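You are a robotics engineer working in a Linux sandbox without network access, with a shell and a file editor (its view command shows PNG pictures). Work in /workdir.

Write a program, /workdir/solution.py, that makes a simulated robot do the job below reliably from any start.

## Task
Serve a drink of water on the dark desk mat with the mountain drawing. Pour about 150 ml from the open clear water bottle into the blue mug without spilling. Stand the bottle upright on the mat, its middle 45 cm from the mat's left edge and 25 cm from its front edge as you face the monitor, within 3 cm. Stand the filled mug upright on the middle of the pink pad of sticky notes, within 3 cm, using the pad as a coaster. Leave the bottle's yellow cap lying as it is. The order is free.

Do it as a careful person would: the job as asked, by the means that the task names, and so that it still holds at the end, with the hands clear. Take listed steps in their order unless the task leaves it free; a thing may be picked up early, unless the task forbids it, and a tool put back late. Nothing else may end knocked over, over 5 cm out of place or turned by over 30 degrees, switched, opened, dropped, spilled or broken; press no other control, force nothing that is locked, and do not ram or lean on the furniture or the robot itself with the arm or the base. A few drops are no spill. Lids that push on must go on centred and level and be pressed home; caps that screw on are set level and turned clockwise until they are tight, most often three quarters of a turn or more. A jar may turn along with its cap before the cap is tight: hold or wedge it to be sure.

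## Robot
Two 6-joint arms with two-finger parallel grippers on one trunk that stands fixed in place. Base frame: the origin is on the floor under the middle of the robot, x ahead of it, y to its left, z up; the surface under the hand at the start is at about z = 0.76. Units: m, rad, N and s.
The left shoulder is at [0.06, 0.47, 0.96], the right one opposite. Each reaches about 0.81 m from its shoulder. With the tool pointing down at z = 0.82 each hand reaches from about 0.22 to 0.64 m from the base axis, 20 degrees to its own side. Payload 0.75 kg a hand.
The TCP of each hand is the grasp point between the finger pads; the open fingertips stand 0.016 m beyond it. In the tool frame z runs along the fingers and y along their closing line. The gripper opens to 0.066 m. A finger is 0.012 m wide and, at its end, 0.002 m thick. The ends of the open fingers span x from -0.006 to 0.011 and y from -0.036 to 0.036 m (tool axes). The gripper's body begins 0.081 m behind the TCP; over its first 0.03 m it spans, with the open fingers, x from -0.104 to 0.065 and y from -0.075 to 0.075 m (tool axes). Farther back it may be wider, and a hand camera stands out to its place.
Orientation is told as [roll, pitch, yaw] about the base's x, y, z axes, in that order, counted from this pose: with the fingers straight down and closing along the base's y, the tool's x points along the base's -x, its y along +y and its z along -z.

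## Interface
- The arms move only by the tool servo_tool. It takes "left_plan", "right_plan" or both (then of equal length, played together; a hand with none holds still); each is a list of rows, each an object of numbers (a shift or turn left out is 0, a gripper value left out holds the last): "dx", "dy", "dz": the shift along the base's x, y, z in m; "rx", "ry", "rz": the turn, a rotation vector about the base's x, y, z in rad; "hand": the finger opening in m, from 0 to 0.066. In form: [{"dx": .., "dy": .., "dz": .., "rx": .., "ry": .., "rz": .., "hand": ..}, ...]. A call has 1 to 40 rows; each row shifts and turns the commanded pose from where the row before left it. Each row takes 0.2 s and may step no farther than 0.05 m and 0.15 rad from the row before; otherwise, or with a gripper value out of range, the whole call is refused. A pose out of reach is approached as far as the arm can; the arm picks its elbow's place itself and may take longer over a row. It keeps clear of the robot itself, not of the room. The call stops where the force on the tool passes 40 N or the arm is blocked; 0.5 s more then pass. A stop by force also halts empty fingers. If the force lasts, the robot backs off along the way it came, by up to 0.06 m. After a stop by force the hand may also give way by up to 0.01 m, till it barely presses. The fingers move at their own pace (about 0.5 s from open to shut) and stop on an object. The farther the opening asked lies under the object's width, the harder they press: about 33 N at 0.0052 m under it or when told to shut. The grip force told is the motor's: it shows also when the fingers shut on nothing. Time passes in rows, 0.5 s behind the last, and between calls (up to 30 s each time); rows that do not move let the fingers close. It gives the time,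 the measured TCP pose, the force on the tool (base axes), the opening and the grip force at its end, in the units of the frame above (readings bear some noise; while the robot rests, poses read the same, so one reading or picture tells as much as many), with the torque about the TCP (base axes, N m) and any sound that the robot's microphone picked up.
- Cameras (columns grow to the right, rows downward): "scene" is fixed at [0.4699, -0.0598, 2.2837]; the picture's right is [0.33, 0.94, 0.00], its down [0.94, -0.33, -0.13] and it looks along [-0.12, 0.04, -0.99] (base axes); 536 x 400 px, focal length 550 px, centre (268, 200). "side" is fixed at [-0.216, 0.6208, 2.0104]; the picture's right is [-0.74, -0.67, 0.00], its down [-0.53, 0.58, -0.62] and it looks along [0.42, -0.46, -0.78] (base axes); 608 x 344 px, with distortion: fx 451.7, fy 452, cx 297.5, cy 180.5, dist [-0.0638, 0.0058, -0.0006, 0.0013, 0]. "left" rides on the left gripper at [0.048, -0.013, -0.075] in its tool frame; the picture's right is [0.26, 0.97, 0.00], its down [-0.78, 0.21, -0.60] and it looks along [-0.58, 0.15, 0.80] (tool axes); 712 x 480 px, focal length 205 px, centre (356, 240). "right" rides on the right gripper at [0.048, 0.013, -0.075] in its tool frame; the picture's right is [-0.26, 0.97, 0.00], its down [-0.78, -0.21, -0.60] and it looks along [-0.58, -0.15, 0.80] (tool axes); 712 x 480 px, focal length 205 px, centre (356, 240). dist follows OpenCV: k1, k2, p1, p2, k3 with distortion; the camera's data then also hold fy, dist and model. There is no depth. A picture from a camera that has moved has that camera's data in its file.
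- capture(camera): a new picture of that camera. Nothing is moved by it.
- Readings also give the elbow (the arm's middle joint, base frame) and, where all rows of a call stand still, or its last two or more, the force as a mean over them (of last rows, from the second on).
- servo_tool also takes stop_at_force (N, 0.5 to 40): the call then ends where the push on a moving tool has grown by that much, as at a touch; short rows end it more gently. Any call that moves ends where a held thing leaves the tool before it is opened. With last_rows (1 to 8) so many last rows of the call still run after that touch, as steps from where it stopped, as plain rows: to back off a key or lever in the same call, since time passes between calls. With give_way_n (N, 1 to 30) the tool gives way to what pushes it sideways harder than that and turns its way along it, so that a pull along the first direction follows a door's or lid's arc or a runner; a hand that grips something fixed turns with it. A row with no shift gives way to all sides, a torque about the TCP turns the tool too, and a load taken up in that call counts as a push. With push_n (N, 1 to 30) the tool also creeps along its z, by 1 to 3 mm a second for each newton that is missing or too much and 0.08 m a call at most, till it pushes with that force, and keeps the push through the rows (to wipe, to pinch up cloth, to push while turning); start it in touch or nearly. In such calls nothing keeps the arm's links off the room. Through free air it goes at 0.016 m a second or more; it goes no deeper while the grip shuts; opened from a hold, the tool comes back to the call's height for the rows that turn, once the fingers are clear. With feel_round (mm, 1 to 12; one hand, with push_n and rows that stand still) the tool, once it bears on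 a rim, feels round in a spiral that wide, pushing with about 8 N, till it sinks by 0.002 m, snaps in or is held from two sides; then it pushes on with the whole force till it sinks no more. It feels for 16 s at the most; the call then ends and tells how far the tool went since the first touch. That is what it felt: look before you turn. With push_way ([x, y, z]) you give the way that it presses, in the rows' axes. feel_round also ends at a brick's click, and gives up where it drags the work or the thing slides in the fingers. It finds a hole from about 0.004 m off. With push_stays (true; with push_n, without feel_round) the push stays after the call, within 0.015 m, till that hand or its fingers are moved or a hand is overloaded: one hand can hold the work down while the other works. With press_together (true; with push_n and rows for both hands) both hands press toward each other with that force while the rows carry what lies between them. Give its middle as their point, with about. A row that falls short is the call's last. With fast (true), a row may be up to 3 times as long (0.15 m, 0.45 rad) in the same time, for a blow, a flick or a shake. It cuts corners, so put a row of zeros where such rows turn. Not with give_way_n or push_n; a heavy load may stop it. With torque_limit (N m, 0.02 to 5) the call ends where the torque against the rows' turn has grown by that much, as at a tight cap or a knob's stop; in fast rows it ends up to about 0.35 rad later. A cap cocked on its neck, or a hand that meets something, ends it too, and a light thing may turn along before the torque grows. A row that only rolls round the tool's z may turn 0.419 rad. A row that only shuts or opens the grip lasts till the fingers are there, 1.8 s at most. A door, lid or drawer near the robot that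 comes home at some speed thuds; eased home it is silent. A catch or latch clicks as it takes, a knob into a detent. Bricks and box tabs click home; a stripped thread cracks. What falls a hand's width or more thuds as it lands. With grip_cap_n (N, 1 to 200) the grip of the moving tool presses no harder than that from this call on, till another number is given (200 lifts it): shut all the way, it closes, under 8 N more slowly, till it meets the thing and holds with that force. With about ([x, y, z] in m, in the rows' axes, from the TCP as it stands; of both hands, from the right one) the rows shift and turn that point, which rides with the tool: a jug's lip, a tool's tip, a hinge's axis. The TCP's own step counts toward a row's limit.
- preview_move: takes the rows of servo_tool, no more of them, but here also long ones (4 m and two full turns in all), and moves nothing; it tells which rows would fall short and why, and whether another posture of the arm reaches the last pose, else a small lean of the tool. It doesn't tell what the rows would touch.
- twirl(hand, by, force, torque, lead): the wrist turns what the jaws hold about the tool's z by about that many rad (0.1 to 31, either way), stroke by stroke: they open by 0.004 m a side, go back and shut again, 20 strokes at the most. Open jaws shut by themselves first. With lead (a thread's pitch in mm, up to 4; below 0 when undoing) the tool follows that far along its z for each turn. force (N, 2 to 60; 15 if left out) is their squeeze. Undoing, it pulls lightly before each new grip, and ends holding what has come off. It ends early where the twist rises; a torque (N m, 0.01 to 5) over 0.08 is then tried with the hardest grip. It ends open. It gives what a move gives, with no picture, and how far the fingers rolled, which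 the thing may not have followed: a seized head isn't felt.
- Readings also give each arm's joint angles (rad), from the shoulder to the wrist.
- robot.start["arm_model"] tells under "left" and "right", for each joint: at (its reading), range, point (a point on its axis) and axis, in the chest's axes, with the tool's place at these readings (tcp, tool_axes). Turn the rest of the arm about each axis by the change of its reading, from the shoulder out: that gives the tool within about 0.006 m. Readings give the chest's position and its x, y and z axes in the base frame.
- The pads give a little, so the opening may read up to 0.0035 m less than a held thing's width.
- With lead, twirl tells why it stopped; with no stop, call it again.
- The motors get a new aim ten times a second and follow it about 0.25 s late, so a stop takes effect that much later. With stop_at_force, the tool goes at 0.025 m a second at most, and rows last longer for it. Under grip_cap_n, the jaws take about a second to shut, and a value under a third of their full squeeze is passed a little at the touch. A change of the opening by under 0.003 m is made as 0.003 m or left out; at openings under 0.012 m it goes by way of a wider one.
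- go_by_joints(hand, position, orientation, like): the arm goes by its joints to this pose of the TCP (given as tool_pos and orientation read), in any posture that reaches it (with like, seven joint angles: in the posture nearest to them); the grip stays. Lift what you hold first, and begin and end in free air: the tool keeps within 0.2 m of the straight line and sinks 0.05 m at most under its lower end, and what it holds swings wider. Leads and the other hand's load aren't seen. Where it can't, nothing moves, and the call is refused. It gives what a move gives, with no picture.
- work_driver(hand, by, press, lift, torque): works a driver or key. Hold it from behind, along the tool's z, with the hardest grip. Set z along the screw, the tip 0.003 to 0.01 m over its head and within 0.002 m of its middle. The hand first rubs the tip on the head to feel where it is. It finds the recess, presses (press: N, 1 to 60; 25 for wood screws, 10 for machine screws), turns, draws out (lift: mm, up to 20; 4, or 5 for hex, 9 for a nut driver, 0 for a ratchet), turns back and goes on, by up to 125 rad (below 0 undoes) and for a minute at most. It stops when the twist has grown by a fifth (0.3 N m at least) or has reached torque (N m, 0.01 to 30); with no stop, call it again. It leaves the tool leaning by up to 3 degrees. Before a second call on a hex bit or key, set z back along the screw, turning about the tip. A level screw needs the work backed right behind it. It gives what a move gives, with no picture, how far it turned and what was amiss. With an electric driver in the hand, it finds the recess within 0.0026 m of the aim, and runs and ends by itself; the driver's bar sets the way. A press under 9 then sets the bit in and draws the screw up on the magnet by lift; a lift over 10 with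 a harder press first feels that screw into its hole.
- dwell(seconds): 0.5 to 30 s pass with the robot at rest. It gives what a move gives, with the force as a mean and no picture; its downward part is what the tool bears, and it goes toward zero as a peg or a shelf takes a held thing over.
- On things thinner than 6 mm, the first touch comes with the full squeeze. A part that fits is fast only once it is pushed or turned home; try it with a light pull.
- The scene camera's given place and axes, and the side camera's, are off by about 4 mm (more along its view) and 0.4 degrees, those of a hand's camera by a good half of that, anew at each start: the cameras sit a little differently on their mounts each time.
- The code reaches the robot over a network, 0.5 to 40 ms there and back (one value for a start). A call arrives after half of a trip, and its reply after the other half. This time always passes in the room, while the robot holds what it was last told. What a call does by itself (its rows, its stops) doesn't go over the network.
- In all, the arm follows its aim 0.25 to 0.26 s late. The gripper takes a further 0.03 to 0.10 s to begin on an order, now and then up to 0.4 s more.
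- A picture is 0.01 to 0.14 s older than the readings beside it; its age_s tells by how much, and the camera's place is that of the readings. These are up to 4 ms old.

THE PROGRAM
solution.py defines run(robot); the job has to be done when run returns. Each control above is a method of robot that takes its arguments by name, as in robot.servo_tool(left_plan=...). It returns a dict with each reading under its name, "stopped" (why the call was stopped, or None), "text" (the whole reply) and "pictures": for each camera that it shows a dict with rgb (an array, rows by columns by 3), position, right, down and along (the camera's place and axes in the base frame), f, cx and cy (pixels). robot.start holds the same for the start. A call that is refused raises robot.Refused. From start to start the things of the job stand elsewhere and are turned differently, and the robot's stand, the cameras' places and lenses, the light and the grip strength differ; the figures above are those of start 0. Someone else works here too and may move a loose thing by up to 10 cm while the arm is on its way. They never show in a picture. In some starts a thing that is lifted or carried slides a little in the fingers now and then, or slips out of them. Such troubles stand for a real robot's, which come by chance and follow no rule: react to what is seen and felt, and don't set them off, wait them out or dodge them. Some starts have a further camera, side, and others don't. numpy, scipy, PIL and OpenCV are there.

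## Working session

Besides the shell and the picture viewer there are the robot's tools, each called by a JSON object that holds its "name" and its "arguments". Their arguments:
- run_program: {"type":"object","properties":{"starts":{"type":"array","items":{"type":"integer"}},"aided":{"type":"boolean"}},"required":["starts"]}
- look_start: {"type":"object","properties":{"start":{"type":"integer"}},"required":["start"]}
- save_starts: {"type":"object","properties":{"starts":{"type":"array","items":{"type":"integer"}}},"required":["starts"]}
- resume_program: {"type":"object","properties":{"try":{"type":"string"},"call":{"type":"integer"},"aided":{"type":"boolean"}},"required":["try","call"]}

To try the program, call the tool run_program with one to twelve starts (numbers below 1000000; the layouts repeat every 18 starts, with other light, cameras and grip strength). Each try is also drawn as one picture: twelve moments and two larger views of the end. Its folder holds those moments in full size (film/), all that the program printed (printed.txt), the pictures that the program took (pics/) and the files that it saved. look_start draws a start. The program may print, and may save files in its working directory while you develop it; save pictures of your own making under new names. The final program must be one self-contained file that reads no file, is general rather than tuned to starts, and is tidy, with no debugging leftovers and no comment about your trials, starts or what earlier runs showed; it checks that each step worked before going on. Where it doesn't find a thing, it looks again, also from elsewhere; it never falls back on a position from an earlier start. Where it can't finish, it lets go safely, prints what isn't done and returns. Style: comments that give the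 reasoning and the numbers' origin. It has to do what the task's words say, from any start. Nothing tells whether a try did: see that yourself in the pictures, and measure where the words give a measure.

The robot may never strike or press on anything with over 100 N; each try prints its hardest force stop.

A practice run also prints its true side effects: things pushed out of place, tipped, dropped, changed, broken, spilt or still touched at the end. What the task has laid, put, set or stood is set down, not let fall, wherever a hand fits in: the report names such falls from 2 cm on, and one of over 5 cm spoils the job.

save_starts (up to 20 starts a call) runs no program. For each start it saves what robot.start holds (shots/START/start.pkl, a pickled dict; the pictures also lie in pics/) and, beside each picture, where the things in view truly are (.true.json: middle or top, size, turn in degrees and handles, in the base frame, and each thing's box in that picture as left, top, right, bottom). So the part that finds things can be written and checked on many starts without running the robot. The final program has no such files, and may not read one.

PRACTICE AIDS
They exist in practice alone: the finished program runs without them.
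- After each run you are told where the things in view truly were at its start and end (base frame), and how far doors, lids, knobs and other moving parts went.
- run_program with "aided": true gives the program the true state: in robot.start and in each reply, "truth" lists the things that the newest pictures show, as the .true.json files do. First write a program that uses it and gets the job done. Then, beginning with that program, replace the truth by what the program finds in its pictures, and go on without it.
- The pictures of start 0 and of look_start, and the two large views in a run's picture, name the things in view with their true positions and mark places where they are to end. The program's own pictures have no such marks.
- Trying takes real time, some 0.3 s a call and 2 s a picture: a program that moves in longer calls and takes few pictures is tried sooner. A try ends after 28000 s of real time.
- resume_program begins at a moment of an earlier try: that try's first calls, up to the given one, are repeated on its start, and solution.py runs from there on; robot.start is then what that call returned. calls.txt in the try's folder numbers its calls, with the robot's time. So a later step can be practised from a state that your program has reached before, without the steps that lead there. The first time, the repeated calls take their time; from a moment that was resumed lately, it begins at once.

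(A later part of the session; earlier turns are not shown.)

```bash
cd /workdir; cat src/p1_vision.py
```

```text
"""Serve a drink of water on the desk mat.

The right hand takes the bottle from the side and pours by rolling its wrist, while the left
hand's camera watches the bottle's mouth and the water level. The mug is too wide for the
jaws, so it is carried by its wall, one finger inside.

The arms' readings are degrees and millimetres off. All places are therefore reckoned in a
map, the overhead picture of the mat, and a hand finds its true pose by matching its own
picture of the mat's drawing against that map.

Units are m and rad. A pose is a pair (TCP position, matrix whose columns are the tool axes).
"""
import copy
from contextlib import suppress
from dataclasses import dataclass, replace
from operator import itemgetter

import cv2
import numpy as np
from scipy.optimize import least_squares
from scipy.spatial.transform import Rotation, Slerp

# ---------------------------------------------------------------------------------------------
# The things. Sizes were measured in calibrated pictures; heights count from a thing's foot.
# ---------------------------------------------------------------------------------------------
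MAT_Z = 0.763                        # the desk at 0.76, plus 3 mm of mat
MAT_HALF = np.array([0.199, 0.449])  # half depth, half width
PAD_HALF, PAD_H = 0.038, 0.010
CAP_R, CAP_H = 0.016, 0.013
MUG_R, MUG_H = 0.039, 0.095
MUG_BORE, MUG_FLOOR = 0.0345, 0.007  # inner radius, height of the inner floor
HANDLE_OUT = 0.077                   # from the mug's axis to the outside of its handle
BOTTLE_R, BOTTLE_H = 0.032, 0.213
LABEL_LOW, LABEL_TOP = 0.0625, 0.1105  # the label, up to the green stripe along its top
LABEL_Z = 0.087
RING_R, RING_Z = 0.0148, 0.2005      # the yellow ring that the cap left on the neck
MOUTH_R = 0.012

# What the task asks for.
DRINK_ML = 150.0
BOTTLE_FROM_LEFT, BOTTLE_FROM_FRONT = 0.45, 0.25

UP = np.array([0.0, 0.0, 1.0])
deg = np.radians


def heading(angle):
    """Level unit vector(s) at this angle from the base's x."""
    angle = np.asarray(angle, float)
    return np.stack([np.cos(angle), np.sin(angle), np.zeros_like(angle)], -1)


def bearing(vector):
    return np.arctan2(vector[..., 1], vector[..., 0])


def wrap(angle):
    return (angle + np.pi) % (2 * np.pi) - np.pi


def level_distance(a, b):
    return np.linalg.norm((np.asarray(a) - b)[..., :2], axis=-1)


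def unit(vector):
    return vector / np.linalg.norm(vector, axis=-1, keepdims=True)


def turn(rotvec):
    return Rotation.from_rotvec(rotvec).as_matrix()


def turn_between(old, new):
    return Rotation.from_matrix(new @ old.T).as_rotvec()


def grid(centre, half, z, cell):
    """Points on a level rectangle; the first index runs along x, the second along y."""
    half = np.broadcast_to(half, 2)
    x, y = (c + np.arange(-h, h + cell / 2, cell) for c, h in zip(centre[:2], half))
    return np.stack(np.broadcast_arrays(x[:, None], y[None, :], z), -1)


def climb(score, start, spread, rounds=14, count=240):
    """Maximise score(rows of parameters) by the cross-entropy method, which needs no smooth
    slope and so suits scores read off pictures. Returns the best parameters and their score."""
    rng = np.random.default_rng(0)
    best = mean = np.asarray(start, float)
    cov = np.diag(np.square(spread))
    for _ in range(rounds):
        tries = np.vstack([best, rng.multivariate_normal(mean, cov, count, method="cholesky")])
        scores = score(tries)
        top = tries[np.argsort(-scores)[:count // 10]]
        best, mean, cov = top[0], top.mean(0), 0.3 * cov + 0.7 * np.cov(top.T)
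    return best, float(scores.max())


# ---------------------------------------------------------------------------------------------
# Pictures
# ---------------------------------------------------------------------------------------------
class View:
    """A picture with its camera's pose, and the colour cues drawn from it."""

    def __init__(self, picture):
        self.pos = np.array(picture["position"], float)
        axes = np.array([picture["right"], picture["down"], picture["along"]], float).T
        self.axes = Rotation.from_matrix(axes).as_matrix()
        self.f = float(picture["f"])
        self.centre = np.array([picture["cx"], picture["cy"]]) - 0.5  # in pixel indices
        self.rgb = np.asarray(picture["rgb"], np.float32)
        r, g, b = cv2.split(cv2.GaussianBlur(self.rgb, (0, 0), 0.6))
        # Cues are ratios, so that brightness drops out; the added 20 tames the grain in dark
        # parts. Each ramp runs from what the mat or the wood may show under a colour cast
        # up to what the thing itself shows.
        ramp = lambda value, low, high: np.clip((value - low) / (high - low), 0, 1)
        self.blue = ramp((b - (r + g) / 2) / (b + 20), 0.30, 0.42)
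        self.pink = ramp((np.minimum(r, b) - g) / (g + 20), 0.04, 0.12)
        self.green = ramp((g - np.maximum(r, b)) / (g + 20), 0.0, 0.20)
        self.yellow = ramp((np.minimum(r, g) - b) / (r + 20), -0.05, 0.50)
        self.warm = np.clip((r - b) / (r + b + 20) / 0.25, -1, 1)  # wood +, mat -
        self.red = np.log(r + 20)  # in red, white stands out against both the mat and the mug
        self.tones = np.log(cv2.merge([r, g, b]) + 10)

    def placed(self, pos, axes):
        other = copy.copy(self)
        other.pos, other.axes = pos, axes
        return other

    def moved(self, shift, rotation):
        return self.placed(self.pos + shift, rotation @ self.axes)

    def project(self, points):
        local = (points - self.pos) @ self.axes
        return local[..., :2] / np.maximum(local[..., 2:], 1e-4) * self.f + self.centre

    def on_level(self, pixels, z):
        """Where the rays through these pixels come down to height z."""
        flat = (pixels - self.centre) / self.f
        rays = np.concatenate([flat, np.ones_like(flat[..., :1])], -1) @ self.axes.T
        return self.pos + rays * (z - self.pos[2]) / np.minimum(rays[..., 2:], -1e-3)

    def sees(self, points, border=2):
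        pixels = self.project(points)
        size = np.array(self.rgb.shape[1::-1]) - 1
        return np.all((pixels > border) & (pixels < size - border), -1)

    def read(self, image, points):
        """The image's values where these points show; the border's value beyond it."""
        pixels = np.clip(self.project(points), -10, 5000).astype(np.float32)
        values = cv2.remap(image, pixels.reshape(len(points), -1, 2), None, cv2.INTER_LINEAR,
                           borderMode=cv2.BORDER_REPLICATE)
        return values.reshape(points.shape[:-1] + image.shape[2:])

    def excess(self, cue):
        """A measure for rows of points: how much more of the cue shows at on than at off."""
        return lambda on, off: self.read(cue, on).mean(1) - self.read(cue, off).mean(1)

    def contrast(self, on, off):
        """A measure for edges against any background: how unlike in colour the pairs of points
        are. The root makes many weak steps count for more than a few strong ones."""
        steps = self.read(self.tones, on) - self.read(self.tones, off)
        return np.sqrt(np.linalg.norm(steps, axis=-1)).mean(1)


def outline(half, inset, count):
    """Points along a rectangle's four sides, this far inside, short of the corners."""
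    hx, hy = np.broadcast_to(half, 2)
    run, zero = np.linspace(-0.9, 0.9, count), np.zeros(count)
    sides = [(run * hx, zero + s * (hy - inset)) for s in (1, -1)]
    sides += [(zero + s * (hx - inset), run * hy) for s in (1, -1)]
    return np.vstack([np.stack([x, y, zero], -1) for x, y in sides])


def laid_out(points, tries, z):
    """Flat points shifted and turned by each row (x, y, yaw) of tries."""
    x, y, yaw = tries.T[:, :, None]
    return np.stack(np.broadcast_arrays(x + points[:, 0] * np.cos(yaw) - points[:, 1] * np.sin(yaw),
                                        y + points[:, 0] * np.sin(yaw) + points[:, 1] * np.cos(yaw),
                                        z), -1)


def find_mat(view):
    """Find the rectangle of the mat's size that is dark blue inside and has wood along its
    edges; edges that are hidden just do not count. The mat's known size also tells the camera's
    true height. Returns the mat's middle and yaw and the error of that height, or None."""
    cell = 0.004
    points = grid((0.4, 0.0), (0.5, 1.0), MAT_Z, cell)
    warm = view.read(view.warm, points) * view.sees(points)
    size = lambda grow: tuple(int(n) | 1 for n in (2 * (MAT_HALF + grow) / cell)[::-1])
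    total = lambda grow: cv2.boxFilter(warm, -1, size(grow), normalize=False,
                                       borderType=cv2.BORDER_CONSTANT)
    rough = total(0.012) - 2 * total(0.0) + 0.9 * total(-0.012)
    start = points[np.unravel_index(rough.argmax(), rough.shape)]

    def score(tries):
        z = MAT_Z - tries[:, 3:]  # a higher camera sees what a lower mat would show
        inner, outer = (laid_out(outline(MAT_HALF, s, 60), tries[:, :3], z) for s in (0.002, -0.002))
        step = view.read(view.red, outer) - view.read(view.red, inner)
        woody = view.read(view.warm, outer) > view.read(view.warm, inner) + 0.3
        return np.mean(step * woody * view.sees(outer), 1) - 0.005 * (tries[:, 3] / 0.02) ** 2

    best, quality = climb(score, (*start[:2], 0, 0), (0.008, 0.008, 0.015, 0.015), 20, 400)
    return (np.array([best[0], best[1], MAT_Z]), best[2], best[3]) if quality > 0.15 else None


class MatMap:
    """The overhead picture of the mat, laid flat, against which hand pictures are matched."""
    CELL = 0.002  # about one overhead pixel
    HALF = 12     # patches are 5 cm wide, which takes in a tree or two waves

    def __init__(self, view, middle):
        self.points = grid(middle, MAT_HALF, MAT_Z, self.CELL)
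        self.image = self.flatten(view)
        seen, n = view.sees(self.points), self.HALF
        rows, columns = (range(n, size - n, 10) for size in self.image.shape)
        self.patches = [(i, j) for i in rows for j in columns
                        if seen[i - n:i + n + 1, j - n:j + n + 1].all()
                        and self.image[i - n:i + n + 1, j - n:j + n + 1].std() > 10]

    def flatten(self, view):
        return cv2.GaussianBlur(view.read(view.rgb, self.points)[..., 1], (0, 0), 0.8)

    def correlate(self, view, reach):
        """Middles of the patches in view, and how well each fits when slid up to reach cells."""
        flat = np.pad(self.flatten(view), reach, mode="edge")
        n, middles, fits = self.HALF, [], []
        for i, j in self.patches:
            ray = self.points[i, j] - view.pos
            smear = ray @ ray / abs(ray[2]) / view.f  # a pixel's length on the mat
            if smear < 0.012 and view.sees(self.points[i, j], 6):
                middles.append(self.points[i, j])
                fits.append(cv2.matchTemplate(
                    flat[i - n:i + n + 1 + 2 * reach, j - n:j + n + 1 + 2 * reach],
                    self.image[i - n:i + n + 1, j - n:j + n + 1], cv2.TM_CCOEFF_NORMED))
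        return np.array(middles), np.nan_to_num(np.array(fits))

    def rough_turn(self, view, span):
        """The turn of the camera, within span degrees, that makes the most patches fit. All
        patches vote together because the waves and trees look alike one by one."""
        reach = 36
        middles, fits = self.correlate(view, reach)
        if len(middles) == 0:
            return np.zeros(3)
        fits = np.array([cv2.dilate(np.clip(fit, 0, 1) ** 3, np.ones((5, 5))) for fit in fits])
        steps = deg(np.arange(-span, span + 1.0))
        turns = np.stack(np.meshgrid(steps, steps, steps), -1).reshape(-1, 3)
        rays = (middles - view.pos) @ turn(turns)
        landed = view.pos + rays * (MAT_Z - view.pos[2]) / np.minimum(rays[..., 2:], -1e-3)
        slid = np.clip(np.round((landed - middles)[..., :2] / self.CELL) + reach, 0, 2 * reach)
        slid = slid.astype(int)
        return turns[fits[np.arange(len(middles)), slid[..., 0], slid[..., 1]].sum(1).argmax()]

    def matches(self, view, reach):
        """Map points, the pixels where they show, and 2 x 2 weights from the sharpness of each
        match: a patch with one straight line says nothing about sliding along it."""
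        points, found, weights = [], [], []
        for middle, fit in zip(*self.correlate(view, reach)):
            i, j = np.unravel_index(fit.argmax(), fit.shape)
            if fit[i, j] < 0.75 or not (0 < i < 2 * reach and 0 < j < 2 * reach):
                continue
            n = fit[i - 1:i + 2, j - 1:j + 2].astype(float)
            slope = np.array([n[2, 1] - n[0, 1], n[1, 2] - n[1, 0]]) / 2
            mixed = (n[2, 2] + n[0, 0] - n[0, 2] - n[2, 0]) / 4
            bend = -np.array([[n[2, 1] + n[0, 1] - 2 * n[1, 1], mixed],
                              [mixed, n[1, 2] + n[1, 0] - 2 * n[1, 1]]])
            sharp, ways = np.linalg.eigh(bend)
            sharp = np.maximum(sharp, 1e-3)
            slide = np.array([i, j]) - reach + np.clip(ways @ (ways.T @ slope / sharp), -1, 1)
            points.append(middle)
            found.append(middle + np.r_[slide * self.CELL, 0])
            weights.append((ways * np.sqrt(sharp / 0.1)).T)
        return np.array(points), view.project(np.reshape(found, (-1, 3))), np.array(weights)

    def locate(self, view, span):
        """The view with its camera's true pose, or None if too little of the drawing shows."""
        change = np.r_[0, 0, 0, self.rough_turn(view, span)]
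        for reach in (8, 5, 3, 3):
            points, pixels, weights = self.matches(view.moved(change[:3], turn(change[3:])), reach)
            if len(points) < 20:
                return None

            def misfit(x):
                # Matches are good to 0.7 mm; the last terms keep a poor view from running off.
                off = (view.moved(x[:3], turn(x[3:])).on_level(pixels, MAT_Z) - points)[:, :2]
                return np.r_[np.einsum("nij,nj->ni", weights, off).ravel() / 0.0007,
                             x[:3] / 0.02, x[3:] / 0.1]

            result = least_squares(misfit, change, loss="cauchy", x_scale=0.01)
            change = result.x
        agreeing = np.sum(np.linalg.norm(result.fun[:-6].reshape(-1, 2), axis=1) < 2)
        return view.moved(change[:3], turn(change[3:])) if agreeing >= 20 else None


# ---------------------------------------------------------------------------------------------
# Finding the things. Each finder searches a rectangle (centre, half sizes) in any view and
# returns a foot point with a quality, for the caller to judge.
# ---------------------------------------------------------------------------------------------
CELL = 0.002


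def ring_mean(image, inner, outer):
    """At each cell of a flat image, its mean between these radii around that cell."""
    n = int(outer / CELL) + 1
    radius = np.hypot(*np.mgrid[-n:n + 1, -n:n + 1]) * CELL
    kernel = np.clip(np.minimum(radius - inner, outer - radius) / CELL + 0.5, 0, 1)
    return cv2.filter2D(image, -1, (kernel / kernel.sum()).astype(np.float32),
                        borderType=cv2.BORDER_REPLICATE)


def flat_cue(view, cue, centre, half, height):
    """A cue laid flat at this height over the mat, 6 cm beyond the rectangle all round."""
    points = grid(centre, np.asarray(half) + 0.06, MAT_Z + height, CELL)
    return view.read(cue, points) * view.sees(points).astype(np.float32)


def peak(score, centre, half):
    """The best place within the rectangle of a score made from flat cues."""
    points = grid(centre, np.asarray(half) + 0.06, MAT_Z, CELL)
    score = np.where(np.all(np.abs(points - centre)[..., :2] <= half, -1), score, -np.inf)
    return points[np.unravel_index(score.argmax(), score.shape)], float(score.max())


def find_pad(view, centre, half):
    """The quality is the share of the pad's border that shows; with the mug on it, corners do."""
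    pink = flat_cue(view, view.pink, centre, half, PAD_H)
    start, _ = peak(ring_mean(pink, -1, PAD_HALF * 1.3), centre, half)
    inside = grid((0, 0), PAD_HALF - 0.004, 0, 0.0068).reshape(-1, 3)

    def score(tries):
        share = lambda points: view.read(view.pink, laid_out(points, tries, MAT_Z + PAD_H)).mean(1)
        border = share(outline(PAD_HALF, 0.002, 14)) - share(outline(PAD_HALF, -0.003, 14))
        return (border + share(inside)) / 2

    best, quality = max((climb(score, (start[0], start[1], yaw), (0.01, 0.01, 0.3))
                         for yaw in deg([0, 30, 60])), key=itemgetter(1))
    return np.array([best[0], best[1], MAT_Z]), quality


def find_cap(view, centre, half):
    """A full yellow disc, unlike the ring on the bottle's neck."""
    yellow = flat_cue(view, view.yellow, centre, half, CAP_H)
    return peak(ring_mean(yellow, -1, CAP_R * 0.75) - ring_mean(yellow, 0.022, 0.028), centre, half)


def find_bottle(view, centre, half):
    """The bottle is clear, so look for its yellow ring, at the height that it has when upright."""
    yellow = flat_cue(view, view.yellow, centre, half, RING_Z)
    inside = ring_mean(yellow, -1, 0.008)
    outside = ring_mean(yellow, RING_R + 0.005, RING_R + 0.009)
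    ring = ring_mean(yellow, RING_R - 0.002, RING_R + 0.002)
    return peak(ring - (np.maximum(inside, outside) + outside) / 2, centre, half)


def find_mug(view, centre, half, base=0.0):
    """A white rim of the right size, with blue nearby; base is the height that it stands on."""
    red = flat_cue(view, view.red, centre, half, base + MUG_H)
    blue = flat_cue(view, view.blue, centre, half, base + MUG_H)
    rim = ring_mean(red, MUG_R - 0.004, MUG_R - 0.001) - ring_mean(red, MUG_R + 0.002, MUG_R + 0.005)
    # Seen from straight above, the handle's 3 % of the surround is all the blue there is.
    near_blue = np.clip(ring_mean(blue, MUG_R, MUG_R + 0.025) / 0.03, 0, 1)
    # The inside is white, which tells the mug from the pad, as bright and of much the same size.
    coloured = blue + flat_cue(view, view.pink, centre, half, base + MUG_H) ** 2
    foot, quality = peak(rim * near_blue - ring_mean(coloured, -1, MUG_R - 0.01), centre, half)
    return foot + base * UP, quality


def fit_rim(view, foot):
    """Refine the mug's foot from the outer edge of its white rim. The quality is the share of
    the rim where a clear step down from white lies within 1 mm of the fit."""
    top = foot + MUG_H * UP
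    ways = heading(np.linspace(0, 2 * np.pi, 120, endpoint=False))
    for span in (0.006, 0.003, 0.002):
        radii = MUG_R + np.linspace(-span, span, 41)
        points = top + ways[:, None] * radii[:, None]
        red = view.read(view.red, points)
        drop = -np.gradient(cv2.blur(np.exp(red), (5, 1)), axis=1)
        edge = points[np.arange(len(ways)), drop.argmax(1), :2]
        result = least_squares(lambda xy: level_distance(edge, xy) - MUG_R, top[:2],
                               loss="cauchy", f_scale=0.0003, x_scale=0.001, gtol=None)
        top[:2] = result.x
    clear = red[:, :20].max(1) - red[:, 21:].min(1) > 0.2
    return top - MUG_H * UP, float(np.mean(clear & (np.abs(result.fun) < 0.001)))


def find_handle(view, foot):
    """The bearing of the mug's handle. Parts that would show against the mug's own body say
    nothing, so a handle hidden behind it wins by all other bearings showing no blue."""
    angles = deg(np.arange(0, 360, 3))
    arc = deg(np.linspace(-65, 65, 15))  # the handle is a half loop, from 25 to 85 mm high
    out, height = MUG_R + 0.032 * np.cos(arc), 0.055 + 0.027 * np.sin(arc)
    points = foot + heading(angles)[:, None] * out[:, None] + height[:, None] * UP
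    pixels = view.project(points)
    off_axis = np.min([level_distance(view.on_level(pixels, foot[2] + z), foot)
                       for z in np.linspace(0, MUG_H, 20)], 0)
    telling = (off_axis > MUG_R + 0.003) & view.sees(points)
    votes = np.sum((view.read(view.blue, points) - 0.3) * telling, 1)
    return angles[np.argmax(sum(np.roll(votes, k) for k in range(-2, 3)))]


# ---------------------------------------------------------------------------------------------
# Close looks with the hands' cameras. A thing's pose is here a pair (foot, axis).
# ---------------------------------------------------------------------------------------------
def mount_error(views):
    """How far a hand's camera sits from its told place. The views, placed in the tool frame,
    show the open fingers, whose outline is known; 2 mm matter when the bottle has 1.5 to spare."""
    edges = np.array([[(-0.0027, 0.0331, 0.0075), (-0.0200, 0.0378, -0.0395)],   # along the pad
                      [(0.0105, 0.0377, 0.0085), (0.0161, 0.0520, -0.0215)]])    # along the back
    points = np.vstack([np.linspace(*edge, 30) for edge in edges])
    across = np.repeat([(0, -0.0005, 0), (0.0004, 0.0003, 0)], 30, axis=0)
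    points, across = (np.vstack([part, part * [1, -1, 1]]) for part in (points, across))

    def score(shifts):
        at = points - shifts[:, None]
        contrast = np.mean([view.contrast(at + across, at - across) for view in views], 0)
        return contrast - 0.004 * np.sum((shifts / 0.002) ** 2, 1)

    return climb(score, np.zeros(3), np.full(3, 0.002))[0]


def on_thing(view, thing, angle, radius, height):
    """Points in cylinder coordinates about a thing's axis; angle 0 faces the camera."""
    foot, axis = thing
    side = unit(np.cross(axis, view.pos - foot))
    angle, radius, height = (v.reshape(-1, 1) for v in np.broadcast_arrays(angle, radius, height))
    return foot + radius * (np.cos(angle) * np.cross(side, axis) + np.sin(angle) * side) + height * axis


def fit_marks(measure, thing, on, off, shift, tilt=0.0, pivot_height=0.0):
    """Shift and tilt a thing, by about the given amounts, until its points on and off give the
    highest measure. Returns its pose and that measure."""
    foot, axis = thing
    pivot = foot + pivot_height * axis
    hinges = np.linalg.svd(axis[None])[2][1:]
    spread = np.array([shift, shift, shift, tilt, tilt]) + 1e-6

    def score(tries):
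        turned = turn(tries[:, 3:] @ hinges).transpose(0, 2, 1)
        placed = (pivot + tries[:, None, :3] + (points - pivot) @ turned for points in (on, off))
        return measure(*placed) - 0.002 * np.sum((tries / spread) ** 2, 1)

    best, quality = climb(score, np.zeros(5), spread, 16, 400)
    rotation = turn(best[3:] @ hinges)
    return (pivot + best[:3] + rotation @ (foot - pivot), rotation @ axis), quality


def flank_angle(view, thing, radius):
    """How far round from the camera a thing's wall turns out of sight."""
    distance = np.linalg.norm(np.cross(view.pos - thing[0], thing[1]))
    return np.arccos(min(radius / distance, 0.9))


def fit_label(view, bottle, shift):
    """Shift the bottle to where its label shows: sharp edges, a green stripe along the top and
    the bottom, and no green beyond. The print in between differs from side to side."""
    flank = flank_angle(view, bottle, BOTTLE_R)
    around = np.linspace(-0.9, 0.9, 24) * flank
    upward = np.linspace(LABEL_LOW + 0.001, 0.076, 12)  # the fingers cover the flanks above
    low, top, flanks = np.split(np.arange(72), 3)

    def border(inset):
        return np.vstack([
            on_thing(view, bottle, around, BOTTLE_R, [[LABEL_LOW + inset], [LABEL_TOP - inset / 2]]),
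            on_thing(view, bottle, [[-flank], [flank]], BOTTLE_R - inset, upward)])

    def measure(on, off):
        green = lambda points: view.read(view.green, points).mean(1)
        stripes = (green(on[:, low]) + green(off[:, top])) / 2
        return view.contrast(on, off[:, :72]) + stripes - 1.5 * green(off[:, 72:])

    for step, share in ((0.0017, 1.0), (0.0012, 0.5), (0.0006, 0.2)):
        off = border(-step)
        beyond = off[low], off[flanks], border(-0.004), border(-0.008)
        bottle, quality = fit_marks(measure, bottle, border(step), np.vstack([off, *beyond]),
                                    shift * share)
    return bottle, quality


def fit_ring(view, bottle, shift, tilt):
    """Shift the bottle, or swing it about its label, to where its yellow ring shows. The near
    side counts more, as the neck veils the far one."""
    around = np.r_[np.linspace(-np.pi, np.pi, 20, endpoint=False), np.linspace(-1.5, 1.5, 20)]
    on = on_thing(view, bottle, around, RING_R, RING_Z)
    off = on_thing(view, bottle, around, RING_R + np.array([[-0.005], [0.004]]), RING_Z)
    return fit_marks(view.excess(view.yellow), bottle, on, off, shift, tilt, LABEL_Z)


def fit_bottle(view, bottle, shift):
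    """The bottle's pose from the right hand, and the quality. The label gives the place, but
    is too short to tell the tilt; the ring, 11 cm higher, does that."""
    bottle, quality = max((fit_label(view, bottle, share * shift) for share in (0.5, 1)),
                          key=itemgetter(1))
    for tilt in (0.1, 0.03):
        swung, ring_quality = fit_ring(view, bottle, 0.0, tilt)
        if ring_quality > 0.04:
            bottle, quality = fit_label(view, swung, 0.002)
    return bottle, quality + ring_quality


def fit_mug(view, mug, shift):
    """The pose of a held mug, from its white rim and its blue outline, and the quality."""
    def marks(step):
        flank, radius = flank_angle(view, mug, MUG_R), MUG_R - step
        return np.vstack([
            on_thing(view, mug, np.linspace(0, 2 * np.pi, 80, endpoint=False), radius, MUG_H),
            on_thing(view, mug, [[-flank], [flank]], radius, np.linspace(0.005, 0.085, 20)),
            on_thing(view, mug, np.linspace(-flank, flank, 20), radius, step + 0.001)])

    def measure(on, off):
        return (view.excess(view.red)(on[:, :80], off[:, :80])
                + view.excess(view.blue)(on[:, 80:], off[:, 80:]))

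    for step, share in ((0.003, 1.0), (0.0016, 0.5), (0.0008, 0.25)):
        mug, quality = fit_marks(measure, mug, marks(step), marks(-step), shift * share,
                                 0.08 * share, 0.07)
    return mug, quality


def water_in_mug(view, foot):
    """Millilitres in the mug, or None while no water line shows. Water tints the white wall
    behind it blue-green by about 7 %, so the far wall is unrolled and searched for a level
    step in tint. The median around the wall ignores the stream and the bottle's mouth."""
    cell, band = 0.0005, 10
    heights = np.arange(MUG_FLOOR - 0.004, MUG_H, cell)
    ways = heading(bearing(foot - view.pos) + deg(np.arange(-70, 71, 2)))
    wall = foot + ways * MUG_BORE + heights[:, None, None] * UP
    in_sight = level_distance(view.on_level(view.project(wall), foot[2] + MUG_H), foot) < MUG_BORE - 0.001
    in_sight |= heights[:, None] > MUG_H - 0.01
    r, g, b = cv2.split(cv2.blur(view.read(view.rgb, wall), (3, 1)) + 5)
    total = np.cumsum(np.log((g + b) / 2 / r), 0)
    steps = (2 * total[band:-band] - total[:-2 * band] - total[2 * band:]) / band
    steps = np.array([np.median(row[seen]) if seen.sum() > 15 else 0.0
                      for row, seen in zip(steps, in_sight[:-2 * band])])
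    best = steps.argmax()
    depth = heights[best + band] + cell / 2 - MUG_FLOOR
    # Grain and shading make steps of up to 1.4 %; the line makes 2.8 % or more.
    return np.pi * MUG_BORE ** 2 * depth * 1e6 if steps[best] > 0.021 else None
```

```bash
cd /workdir; cat src/p2_plan.py
```

```text
# ---------------------------------------------------------------------------------------------
# The arms' geometry, as robot.start["arm_model"] tells it. A stance is a pose written as
# (x, y, z, azimuth, pitch, roll): the fingers point along the azimuth, down by the pitch, and
# the hand is rolled to the left about that level line. All functions take stacks of them.
# ---------------------------------------------------------------------------------------------
SHOULDER = {"left": np.array([0.06, 0.47, 0.96]), "right": np.array([0.06, -0.47, 0.96])}
UPPER_ARM, FOREARM, WRIST_TO_TCP = np.hypot(0.3, 0.06), 0.3, 0.1997
TOOL_DOWN = np.diag([-1.0, 1.0, -1.0])                       # tool axes at orientation zero
TOOL_AHEAD = np.array([[0, 0, 1.0], [0, 1, 0], [-1, 0, 0]])  # and with the fingers along x
WIDE_OPEN = 0.066

# The wrist bends down for grips from above and up for grips from the side. Straight, it would
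# have to spin round, so the two postures are changed between only at the resting place.
BENT_DOWN, BENT_UP = 1, -1


def about(axis, angle):
    """Rotation matrices about the base's x (0), y (1) or z (2)."""
    angle = np.asarray(angle, float)
    matrix, i, j = np.zeros(angle.shape + (3, 3)), (axis + 1) % 3, (axis + 2) % 3
    matrix[..., axis, axis] = 1
    matrix[..., i, i] = matrix[..., j, j] = np.cos(angle)
    matrix[..., j, i], matrix[..., i, j] = np.sin(angle), -np.sin(angle)
    return matrix


def stance_of(pos, azimuth, pitch, roll=0.0):
    return np.stack(np.broadcast_arrays(*np.moveaxis(np.asarray(pos), -1, 0), azimuth, pitch, roll), -1)


def pose_of(stance):
    azimuth, pitch, roll = np.moveaxis(stance[..., 3:], -1, 0)
    return stance[..., :3], about(2, azimuth) @ about(0, -roll) @ about(1, pitch) @ TOOL_AHEAD


def shifted(stance, shift):
    shift = np.asarray(shift)
    return stance + np.concatenate([shift, np.zeros_like(shift)], -1)


def joints_of(hand, wrist, pos, axes):
    """Waist, rise of the upper arm, bend of the elbow, and the wrist's roll, bend and roll."""
    reach = pos - WRIST_TO_TCP * axes[..., 2] - SHOULDER[hand]
    length = np.linalg.norm(reach, axis=-1)
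    corner = lambda near, far: np.arccos(np.clip(
        (near ** 2 + length ** 2 - far ** 2) / (2 * near * length), -1, 1))
    rise = np.arcsin(reach[..., 2] / length) + corner(UPPER_ARM, FOREARM)
    bend = corner(UPPER_ARM, FOREARM) + corner(FOREARM, UPPER_ARM)
    rest = about(1, rise - bend) @ about(2, -bearing(reach)) @ axes @ TOOL_AHEAD.T
    return np.stack([bearing(reach), rise, bend,
                     np.arctan2(wrist * rest[..., 1, 0], -wrist * rest[..., 2, 0]),
                     wrist * np.arccos(np.clip(rest[..., 0, 0], -1, 1)),
                     np.arctan2(wrist * rest[..., 0, 1], wrist * rest[..., 0, 2])], -1)


def elbow_of(hand, joints):
    return SHOULDER[hand] + UPPER_ARM * (about(2, joints[..., 0]) @ about(1, -joints[..., 1]))[..., 0]


def pose_from_joints(hand, joints):
    waist, rise, bend, first_roll, wrist_bend, last_roll = np.moveaxis(joints, -1, 0)
    forearm = about(2, waist) @ about(1, bend - rise)
    axes = forearm @ about(0, first_roll) @ about(1, wrist_bend) @ about(0, last_roll) @ TOOL_AHEAD
    return elbow_of(hand, joints) + FOREARM * forearm[..., 0] + WRIST_TO_TCP * axes[..., 2], axes


def joint_margin(joints):
    """Radians left to the nearest end of a joint's range. A nearly straight elbow or wrist
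    counts as an end, since small moves of the tool swing these joints widely there."""
    low = np.array([-3.05, 0.16, 0.45, -3.05, -1.83, -3.05])
    high = np.array([3.05, 3.18, 2.90, 3.05, 2.20, 3.05])
    return np.minimum(np.minimum(joints - low, high - joints).min(-1), np.abs(joints[..., 4]) - 0.15)


def hand_balls(opening):
    """Balls (x, y, z, radius) in the tool frame that cover the fingers, the rail they run on,
    the cameras on both sides and the wrist."""
    finger = np.array([(0.003, 0.002, 0.010, 0.008), (0.002, 0.008, -0.010, 0.014),
                       (0.0, 0.013, -0.035, 0.021), (0.0, 0.008, -0.058, 0.027)])
    rail = [(x, y, -0.083, 0.017) for x in (-0.025, 0.025) for y in (0.02, 0.06)]
    half = np.vstack([finger + [0, opening / 2, 0, 0], rail, (-0.085, 0.007, -0.106, 0.023)])
    middle = [(0.046, 0, -0.085, 0.022), (-0.08, 0, -0.12, 0.028), (0, 0, -0.125, 0.045),
              (0, 0, -0.165, 0.038), (0, 0, -WRIST_TO_TCP, 0.038)]
    return np.vstack([half, half * [1, -1, 1, 1], middle])


def placed_balls(balls, pos, axes):
    centres = pos[..., None, :] + balls[:, :3] @ np.swapaxes(axes, -1, -2)
    return np.concatenate([centres, np.broadcast_to(balls[:, 3:], centres.shape[:-1] + (1,))], -1)


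def arm_balls(hand, joints, opening):
    """The hand's balls and the forearm's, in the base frame."""
    balls = placed_balls(hand_balls(opening), *pose_from_joints(hand, joints))
    elbow = np.concatenate([elbow_of(hand, joints), np.full(joints.shape[:-1] + (1,), 0.045)], -1)
    share = np.array([0.15, 0.3, 0.5, 0.75])[:, None]
    return np.concatenate([balls, balls[..., -1:, :] * (1 - share) + elbow[..., None, :] * share], -2)


def gap_between(balls, others):
    """The least gap between each stack of balls and one list of others."""
    a, b = balls[..., :3], others[:, :3]
    squares = np.sum(a * a, -1)[..., None] + np.sum(b * b, -1) - 2 * a @ b.T
    return (np.sqrt(np.abs(squares)) - balls[..., 3:] - others[:, 3]).min((-1, -2))


# ---------------------------------------------------------------------------------------------
# Grips, and the room that the desk leaves for them
# ---------------------------------------------------------------------------------------------
MUG_OPENING = 0.030  # leaves 13 mm on both sides of the mug's wall
CARRY_HEIGHT = 0.03  # clears the cap and the pad, and a thing that slips has not far to fall
PLACED = 0.02  # of the task's 3 cm; the rest is for the error of measuring it
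PARTS = {"mug": ("mug", "handle"), "bottle": ("bottle",)}
NEEDED, AMPLE = 0.012, 0.035  # least room for a move that the camera has checked; plenty of room


@dataclass
class Grip:
    """How a thing sits in a hand: its foot, its axis and its balls, in the tool frame."""
    name: str
    foot: np.ndarray
    axis: np.ndarray
    balls: np.ndarray

    @classmethod
    def seen(cls, name, thing, pose):
        foot, axis = pose[1].T @ (thing[0] - pose[0]), pose[1].T @ thing[1]
        profile = {"bottle": [(0.02, 0.033), (0.055, 0.033), (0.09, 0.033), (0.125, 0.033),
                              (0.15, 0.030), (0.175, 0.021), (0.2, 0.016)],
                   "mug": [(0.025, 0.043), (0.07, 0.043)]}[name]
        return cls(name, foot, axis, np.array([(*(foot + h * axis), r) for h, r in profile]))

    @classmethod
    def planned(cls, name, foot, pitch):
        """For a hand at the origin and azimuth zero, with the thing upright on this foot."""
        return cls.seen(name, (np.array(foot), UP), pose_of(stance_of(np.zeros(3), 0.0, pitch)))

    @property
    def loose(self):
        """Whether it has slid so far that it had better be taken anew: the mug hangs by its very
        rim, or the bottle sits so that the hand would crowd the mug in pouring."""
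        height = -self.foot @ self.axis
        if self.name == "mug":
            return height > MUG_H
        return height > GRIP_HEIGHT + 0.022 or self.axis @ BOTTLE_GRIP.axis < np.cos(deg(12))

    def thing(self, pose):
        return pose[0] + pose[1] @ self.foot, pose[1] @ self.axis

    def stance(self, foot, azimuth, tilt=0.0):
        """The stance that has the thing's foot here, upright or tilted to the left."""
        x, y, z = TOOL_AHEAD @ self.axis
        angles = stance_of(np.zeros(3), azimuth, np.arctan2(-x, z), tilt - np.arcsin(y))
        return shifted(angles, foot - pose_of(angles)[1] @ self.foot)


# The bottle is held at its label, above its weight, with its axis just inside the pads; the
# 15 degrees keep the wrist off the robot's platform. The mug's wall is pinched 17 mm under the
# rim, with the mug to either side; leaning the hand gives more reach where that is needed.
GRIP_HEIGHT = 0.09
BOTTLE_GRIP = Grip.planned("bottle", (-0.005, 0.0008, -GRIP_HEIGHT), deg(15))
OFF_BOTTLE = 0.07  # this far up from the grip, and then back, the fingers are clear of it
MUG_GRIPS = [Grip.planned("mug", (0, side * (MUG_R + MUG_BORE) / 2, -0.078), deg(pitch))
             for pitch in (90, 76, 62) for side in (1, -1)]


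@dataclass
class Desk:
    """Where everything stands: foot points in the map, and the bearing of the mug's handle."""
    middle: np.ndarray
    goal: np.ndarray
    pad: np.ndarray = None
    cap: np.ndarray = None
    bottle: np.ndarray = None
    mug: np.ndarray = None
    handle: float = 0.0

    def footing(self, place):
        """The point on the mat or on the pad where a mug at this place stands."""
        on_pad = self.pad is not None and level_distance(place, self.pad) < PAD_HALF
        return np.r_[place[:2], MAT_Z + PAD_H * on_pad]

    def handle_post(self, mug, handle):
        return mug + (HANDLE_OUT - 0.018) * heading(handle)

    def gap(self, balls, skip=()):
        """The least gap between each stack of balls and the things not named in skip."""
        posts = [("mug", self.mug, MUG_R, MUG_H), ("pad", self.pad, 1.3 * PAD_HALF, PAD_H),
                 ("handle", self.handle_post(self.mug, self.handle), 0.018, 0.088),
                 ("bottle", self.bottle, BOTTLE_R, 0.165), ("bottle", self.bottle, 0.018, BOTTLE_H),
                 ("cap", self.cap, CAP_R, CAP_H), ("mat", self.middle, 9.0, 0.0)]
        # The furniture is fixed to the mat's place: the shelf with all that is on it, the
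        # monitor, and the charger on the mat's far right. Last comes the robot's own platform.
        x, y, _ = self.middle
        boxes = [((x + 0.165, -9, 0), (9, 9, 1.01)), ((x + 0.25, -9, 0), (9, 9, 9)),
                 ((x + 0.105, y - 0.415, 0), (9, y - 0.205, 0.815)), ((-9, -0.62, 0), (0.18, 0.62, 0.833))]
        centres = balls[..., :3]
        beyond = [np.stack([level_distance(centres, foot) - radius, centres[..., 2] - foot[2] - height], -1)
                  for name, foot, radius, height in posts if name not in skip and foot is not None]
        beyond += [np.maximum(np.array(low) - centres, centres - high) for low, high in boxes]
        distances = [np.linalg.norm(np.maximum(part, 0), axis=-1) + np.minimum(part.max(-1), 0)
                     for part in beyond]
        return (np.min(distances, 0) - balls[..., 3]).min(-1)

    def room(self, hand, wrist, stances, opening, grip=None, skip=(), others=None):
        """The least gap of the arm and what it holds at each stance. A tenth of the joints'
        margin counts as a gap too, so that NEEDED also covers the readings' error of 6 degrees."""
        pos, axes = pose_of(stances)
        joints = joints_of(hand, wrist, pos, axes)
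        balls = arm_balls(hand, joints, opening)
        if grip is not None:
            skip += PARTS[grip.name]
        gaps = [joint_margin(joints) / 10, self.gap(balls, skip)]
        if grip is not None:
            load = placed_balls(grip.balls, pos, axes)
            gaps.append(self.gap(load, skip + ("mat", "pad")))
            balls = np.concatenate([balls, load], -2)
        if others is not None:
            gaps.append(gap_between(balls, others))
        return np.min(gaps, 0)

    def free_spots(self, name, near):
        """Places on the bare mat for this thing, with 3 cm to spare all round and clear of the
        bottle's goal; the nearest come first."""
        spots = grid(self.middle - [0.02, 0, 0], (0.12, 0.36), MAT_Z, 0.04).reshape(-1, 3)
        spots = np.vstack([np.clip(near, spots[0], spots[-1]), spots])
        spots = spots[np.argsort(level_distance(spots, near))]
        balls = np.c_[spots, np.full(len(spots), MUG_R)][:, None]
        gaps = self.gap(balls, PARTS[name] + ("mat",))
        return spots[(gaps > 0.03) & (level_distance(spots, self.goal) > 0.11)]


# ---------------------------------------------------------------------------------------------
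# Plans. Each tries a fan of azimuths and takes the one with the most room, up to AMPLE; small
# costs, counted in m of room, then decide among equals. None means that there is no way.
# ---------------------------------------------------------------------------------------------
def best_of(room, cost):
    """The index and merit of the best choice, or None if none has the room that is needed."""
    merit = np.where(room >= NEEDED, np.minimum(room, AMPLE) - cost, -np.inf)
    index = np.unravel_index(merit.argmax(), merit.shape)
    return (index, merit[index]) if np.isfinite(merit[index]) else None


def fan(hand, place, widest, step):
    """Azimuths around the line from the shoulder to this place, and how far off it they are."""
    off = deg(np.arange(-widest, widest + 1, step))
    return bearing(place - SHOULDER[hand]) + off, np.abs(off)


def bottle_approach(grip, foot, azimuth, back):
    """The stance this far short of the grip. Beyond 7 cm it rises, for a better view of the mat."""
    back = np.asarray(back)[..., None]
    return shifted(grip.stance(foot, azimuth), np.maximum(back - 0.07, 0) * 0.7 * UP - back * heading(azimuth))


def plan_bottle_azimuth(desk, foot, grip=BOTTLE_GRIP):
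    """From where the right hand can reach in to, and back out from, the bottle standing here."""
    azimuths, off = fan("right", foot, 70, 5)
    way_in = bottle_approach(grip, foot, azimuths[:, None], [0, 0.035, 0.07, 0.105, 0.14])
    way_out = bottle_approach(grip, foot + OFF_BOTTLE * UP, azimuths[:, None], [0, OFF_BOTTLE])
    stances = np.concatenate([way_in, way_out], 1)
    room = desk.room("right", BENT_UP, stances, WIDE_OPEN, skip=("bottle",)).min(1)
    body = placed_balls(grip.balls, *pose_of(grip.stance(foot + CARRY_HEIGHT * UP, 0.0)))
    best = best_of(np.minimum(room, desk.gap(body, ("bottle", "mat", "pad", "cap"))), 0.005 * off)
    return best and azimuths[best[0]]


# The way of the bottle's lip as it tilts: degrees, distance short of the mug's axis, height over
# the mug's foot. It is the lowest way that keeps the hand and the bottle 15 mm off the mug and
# 25 mm off the mat, and from 55 degrees on, before a full bottle runs, it is over the opening.
LIP_WAY = np.array([(0, 0.135, 0.240), (20, 0.095, 0.235), (40, 0.048, 0.205), (55, 0.018, 0.170),
                    (62, 0.013, 0.150), (68, 0.012, 0.135), (76, 0.012, 0.126), (84, 0.012, 0.121),
                    (92, 0.011, 0.117), (110, 0.010, 0.117)])
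FIRST_TILT, LAST_TILT = deg(58), deg(102)


def pouring_stance(grip, mug, azimuth, tilt):
    short, height = (np.interp(tilt, deg(LIP_WAY[:, 0]), LIP_WAY[:, k])[..., None] for k in (1, 2))
    left, sin, cos = heading(azimuth + np.pi / 2), np.sin(tilt)[..., None], np.cos(tilt)[..., None]
    lip = mug + height * UP - short * left
    foot = lip - BOTTLE_H * (cos * UP + sin * left) - MOUTH_R * (cos * left - sin * UP)
    return grip.stance(foot, azimuth, tilt)


def pouring_way(desk, grip, azimuth, tilts, mouth_error):
    """Stances for the grip as it truly is. They make up for the mouth's error, and are raised
    as far as the hand needs: a bottle that has slid has its lip nearer to the hand. The error
    may be the hand's or the bottle's, so the hand is reckoned both with it and without."""
    error = mouth_error * np.minimum(tilts / FIRST_TILT, 1)[:, None]
    stances = pouring_stance(grip, desk.mug - error, azimuth, tilts)
    stances = shifted(stances, np.arange(0, 0.041, 0.002)[:, None, None] * UP)
    gaps = np.min([desk.gap(placed_balls(hand_balls(0.06), *pose_of(hand)), ("bottle",))
                   for hand in (stances, shifted(stances, error))], 0)
    return stances[np.argmax(gaps >= np.minimum(gaps.max(0), NEEDED), 0), np.arange(len(tilts))]


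def watching_stance(mug, side, distance):
    """The left hand with its camera on this side of the mug, 50 degrees above the rim: it sees
    the far wall down to the floor, and the bottle's mouth between the fingers."""
    camera = mug + MUG_H * UP + distance * (np.cos(deg(50)) * heading(side) + np.sin(deg(50)) * UP)
    angles = stance_of(np.zeros(3), side - np.pi, deg(60))
    return shifted(angles, camera - pose_of(angles)[1] @ [0.048, -0.013, -0.075])


def plan_pour(desk):
    """The right hand's azimuth, the left hand's stance, and their merit."""
    if plan_bottle_azimuth(desk, desk.bottle) is None or plan_bottle_azimuth(desk, desk.goal) is None:
        return None
    azimuths, off = fan("right", desk.mug, 70, 5)
    stances = pouring_stance(BOTTLE_GRIP, desk.mug, azimuths[:, None], np.linspace(0, LAST_TILT, 12))
    room = desk.room("right", BENT_UP, stances, 0.06, BOTTLE_GRIP, skip=("mug", "cap")).min(1)
    while (pour := best_of(room, 0.005 * off)) is not None:
        way = pose_of(stances[pour[0]])
        swept = np.concatenate([arm_balls("right", joints_of("right", BENT_UP, *way), 0.06),
                                placed_balls(BOTTLE_GRIP.balls, *way)], 1).reshape(-1, 4)
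        aside, distance = deg(np.arange(-60, 26, 5)), np.array([0.18, 0.20, 0.22])[:, None]
        watches = watching_stance(desk.mug, azimuths[pour[0]] + np.pi / 2 + aside, distance[..., None])
        watch = best_of(desk.room("left", BENT_DOWN, watches, WIDE_OPEN, others=swept),
                        0.004 * np.abs(aside + deg(25)) + 0.3 * (distance - 0.18))
        if watch is not None:
            return azimuths[pour[0]], watches[watch[0]], min(pour[1], watch[1])
        room[pour[0]] = 0
    return None


def mug_room(desk, hand, grip, foot):
    """Azimuths at which this hand could hold the mug standing here, and the room at each."""
    azimuths, off = fan(hand, foot, 150, 15)
    stances = grip.stance(foot + np.array([0, 0.09])[:, None] * UP, azimuths[:, None])
    room = desk.room(hand, BENT_DOWN, stances, MUG_OPENING, skip=("mug", "handle")).min(1)
    body = placed_balls(grip.balls, *pose_of(grip.stance(foot + CARRY_HEIGHT * UP, 0.0)))
    return azimuths, off, np.minimum(room, desk.gap(body, ("mug", "handle", "mat", "pad", "cap")))


def handle_room(desk, foot, handles):
    balls = np.concatenate([desk.handle_post(foot + 0.055 * UP, handles),
                            np.full(handles.shape + (1,), 0.02)], -1)
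    return desk.gap(balls[..., None, :], ("mug", "handle"))


@dataclass
class Carry:
    hand: str
    grip: Grip
    taking: float   # the azimuths at which the mug is taken
    setting: float  # and set down
    target: np.ndarray
    handle: float   # as it will point at the target
    merit: float


def plan_carry(desk, target):
    """The best hand, grip and azimuth for taking the mug to the target."""
    plans = []
    for hand in SHOULDER:
        for grip in MUG_GRIPS:
            taking, taking_off, taking_room = mug_room(desk, hand, grip, desk.mug)
            setting, setting_off, setting_room = mug_room(desk, hand, grip, target)
            # The outer finger must pass the handle by.
            stances = grip.stance(desk.mug, taking)
            taking_room[np.abs(wrap(bearing(stances[:, :3] - desk.mug) - desk.handle)) < deg(55)] = 0
            twist = setting - taking[:, None]
            room = np.minimum(np.minimum(taking_room[:, None], setting_room),
                              handle_room(desk, target, desk.handle + twist))
            lean = np.pi / 2 - stances[0, 4]
            best = best_of(room, 0.004 * np.abs(twist) + 0.002 * (taking_off[:, None] + setting_off) + 0.03 * lean)
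            if best is not None:
                (i, j), merit = best
                plans.append(Carry(hand, grip, taking[i], setting[j], target, desk.handle + twist[i, j], merit))
    return max(plans, key=lambda plan: plan.merit, default=None)


def pad_target(desk, handle):
    """On the pad, 5 mm to the side away from the handle, so that the mug as a whole is centred."""
    return desk.pad + PAD_H * UP - 0.005 * heading(handle)


def plan_mug_to_pad(desk):
    """The carry to the pad or, where neither hand reaches both places, to a spot between."""
    direct = plan_carry(desk, desk.footing(desk.pad))
    if direct is not None:
        return direct
    best, best_merit = None, -np.inf
    for spot in relay_spots(desk):
        first = plan_carry(desk, spot)
        second = first and plan_carry(replace(desk, mug=spot, handle=first.handle), desk.footing(desk.pad))
        if second and min(first.merit, second.merit) > best_merit:
            best, best_merit = first, min(first.merit, second.merit)
    return best


def relay_spots(desk):
    """Free spots, from the one nearest to where both hands work well outward."""
    return desk.free_spots("mug", (0.33, 0.03, MAT_Z))[:16]


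def plan_before_pour(desk):
    """The carry that should come before the pour, or None to pour where the mug stands. Filling
    it on the pad is best, as no water is carried then. Next comes filling it where it is, and
    last at a spot between, which takes two carries."""
    def merit_at(mug, handle):
        then = replace(desk, mug=mug, handle=handle)
        pour = plan_pour(then)
        if pour is None:
            return -np.inf
        if level_distance(mug, desk.pad) < PLACED:
            return pour[2]
        onward = plan_carry(replace(then, bottle=desk.goal), desk.footing(desk.pad))
        return min(pour[2], onward.merit if onward else -0.05) - 0.006

    best, best_merit = None, merit_at(desk.mug, desk.handle)
    for target, cost in [(desk.footing(desk.pad), 0.0)] + [(spot, 0.008) for spot in relay_spots(desk)]:
        if cost and best_merit > 0.008:
            break
        carry = plan_carry(desk, target) if level_distance(target, desk.mug) > PLACED else None
        merit = min(carry.merit, merit_at(target, carry.handle)) - cost if carry else -np.inf
        if merit > best_merit:
            best, best_merit = carry, merit
    return best


def plan_route(room_at, start, end, spread):
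    """Stances along a short way from start to end that keeps AMPLE room where it can, bent at
    two places by about spread; None if it is tighter than NEEDED and than its own ends."""
    if room_at(end) < 0:
        return None
    share = np.linspace(0, 3, 31)
    blend = np.maximum(1 - np.abs(share[:, None] - np.arange(4)), 0)
    straight = start + (end - start) * np.linspace(0, 1, 4)[:, None]
    ways = lambda bends: blend @ (straight + np.pad(bends.reshape(-1, 2, 6), ((0, 0), (1, 1), (0, 0))))

    def score(bends):
        stances = ways(bends)
        steps = np.linalg.norm(np.diff(stances, axis=1) * [1, 1, 1, 0.1, 0.1, 0.1], axis=-1)
        lack = np.maximum(AMPLE - room_at(stances), 0) / AMPLE
        return -steps.sum(1) - np.sum(steps * (lack[:, 1:] ** 2 + lack[:, :-1] ** 2), 1) * 5 - 2 * lack.max(1) ** 2

    way = ways(np.zeros(12))[0]
    for scale in (1, 2):
        room = room_at(way)
        if room.min() >= min(AMPLE if scale == 1 else NEEDED, room[0], room[-1]) - 0.002:
            return way
        way = ways(climb(score, np.zeros(12), np.tile(spread, 2) * scale + 1e-6, 7, 100)[0])[0]
    room = room_at(way)
    return way if room.min() >= min(NEEDED, room[0], room[-1]) - 0.002 else None
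```

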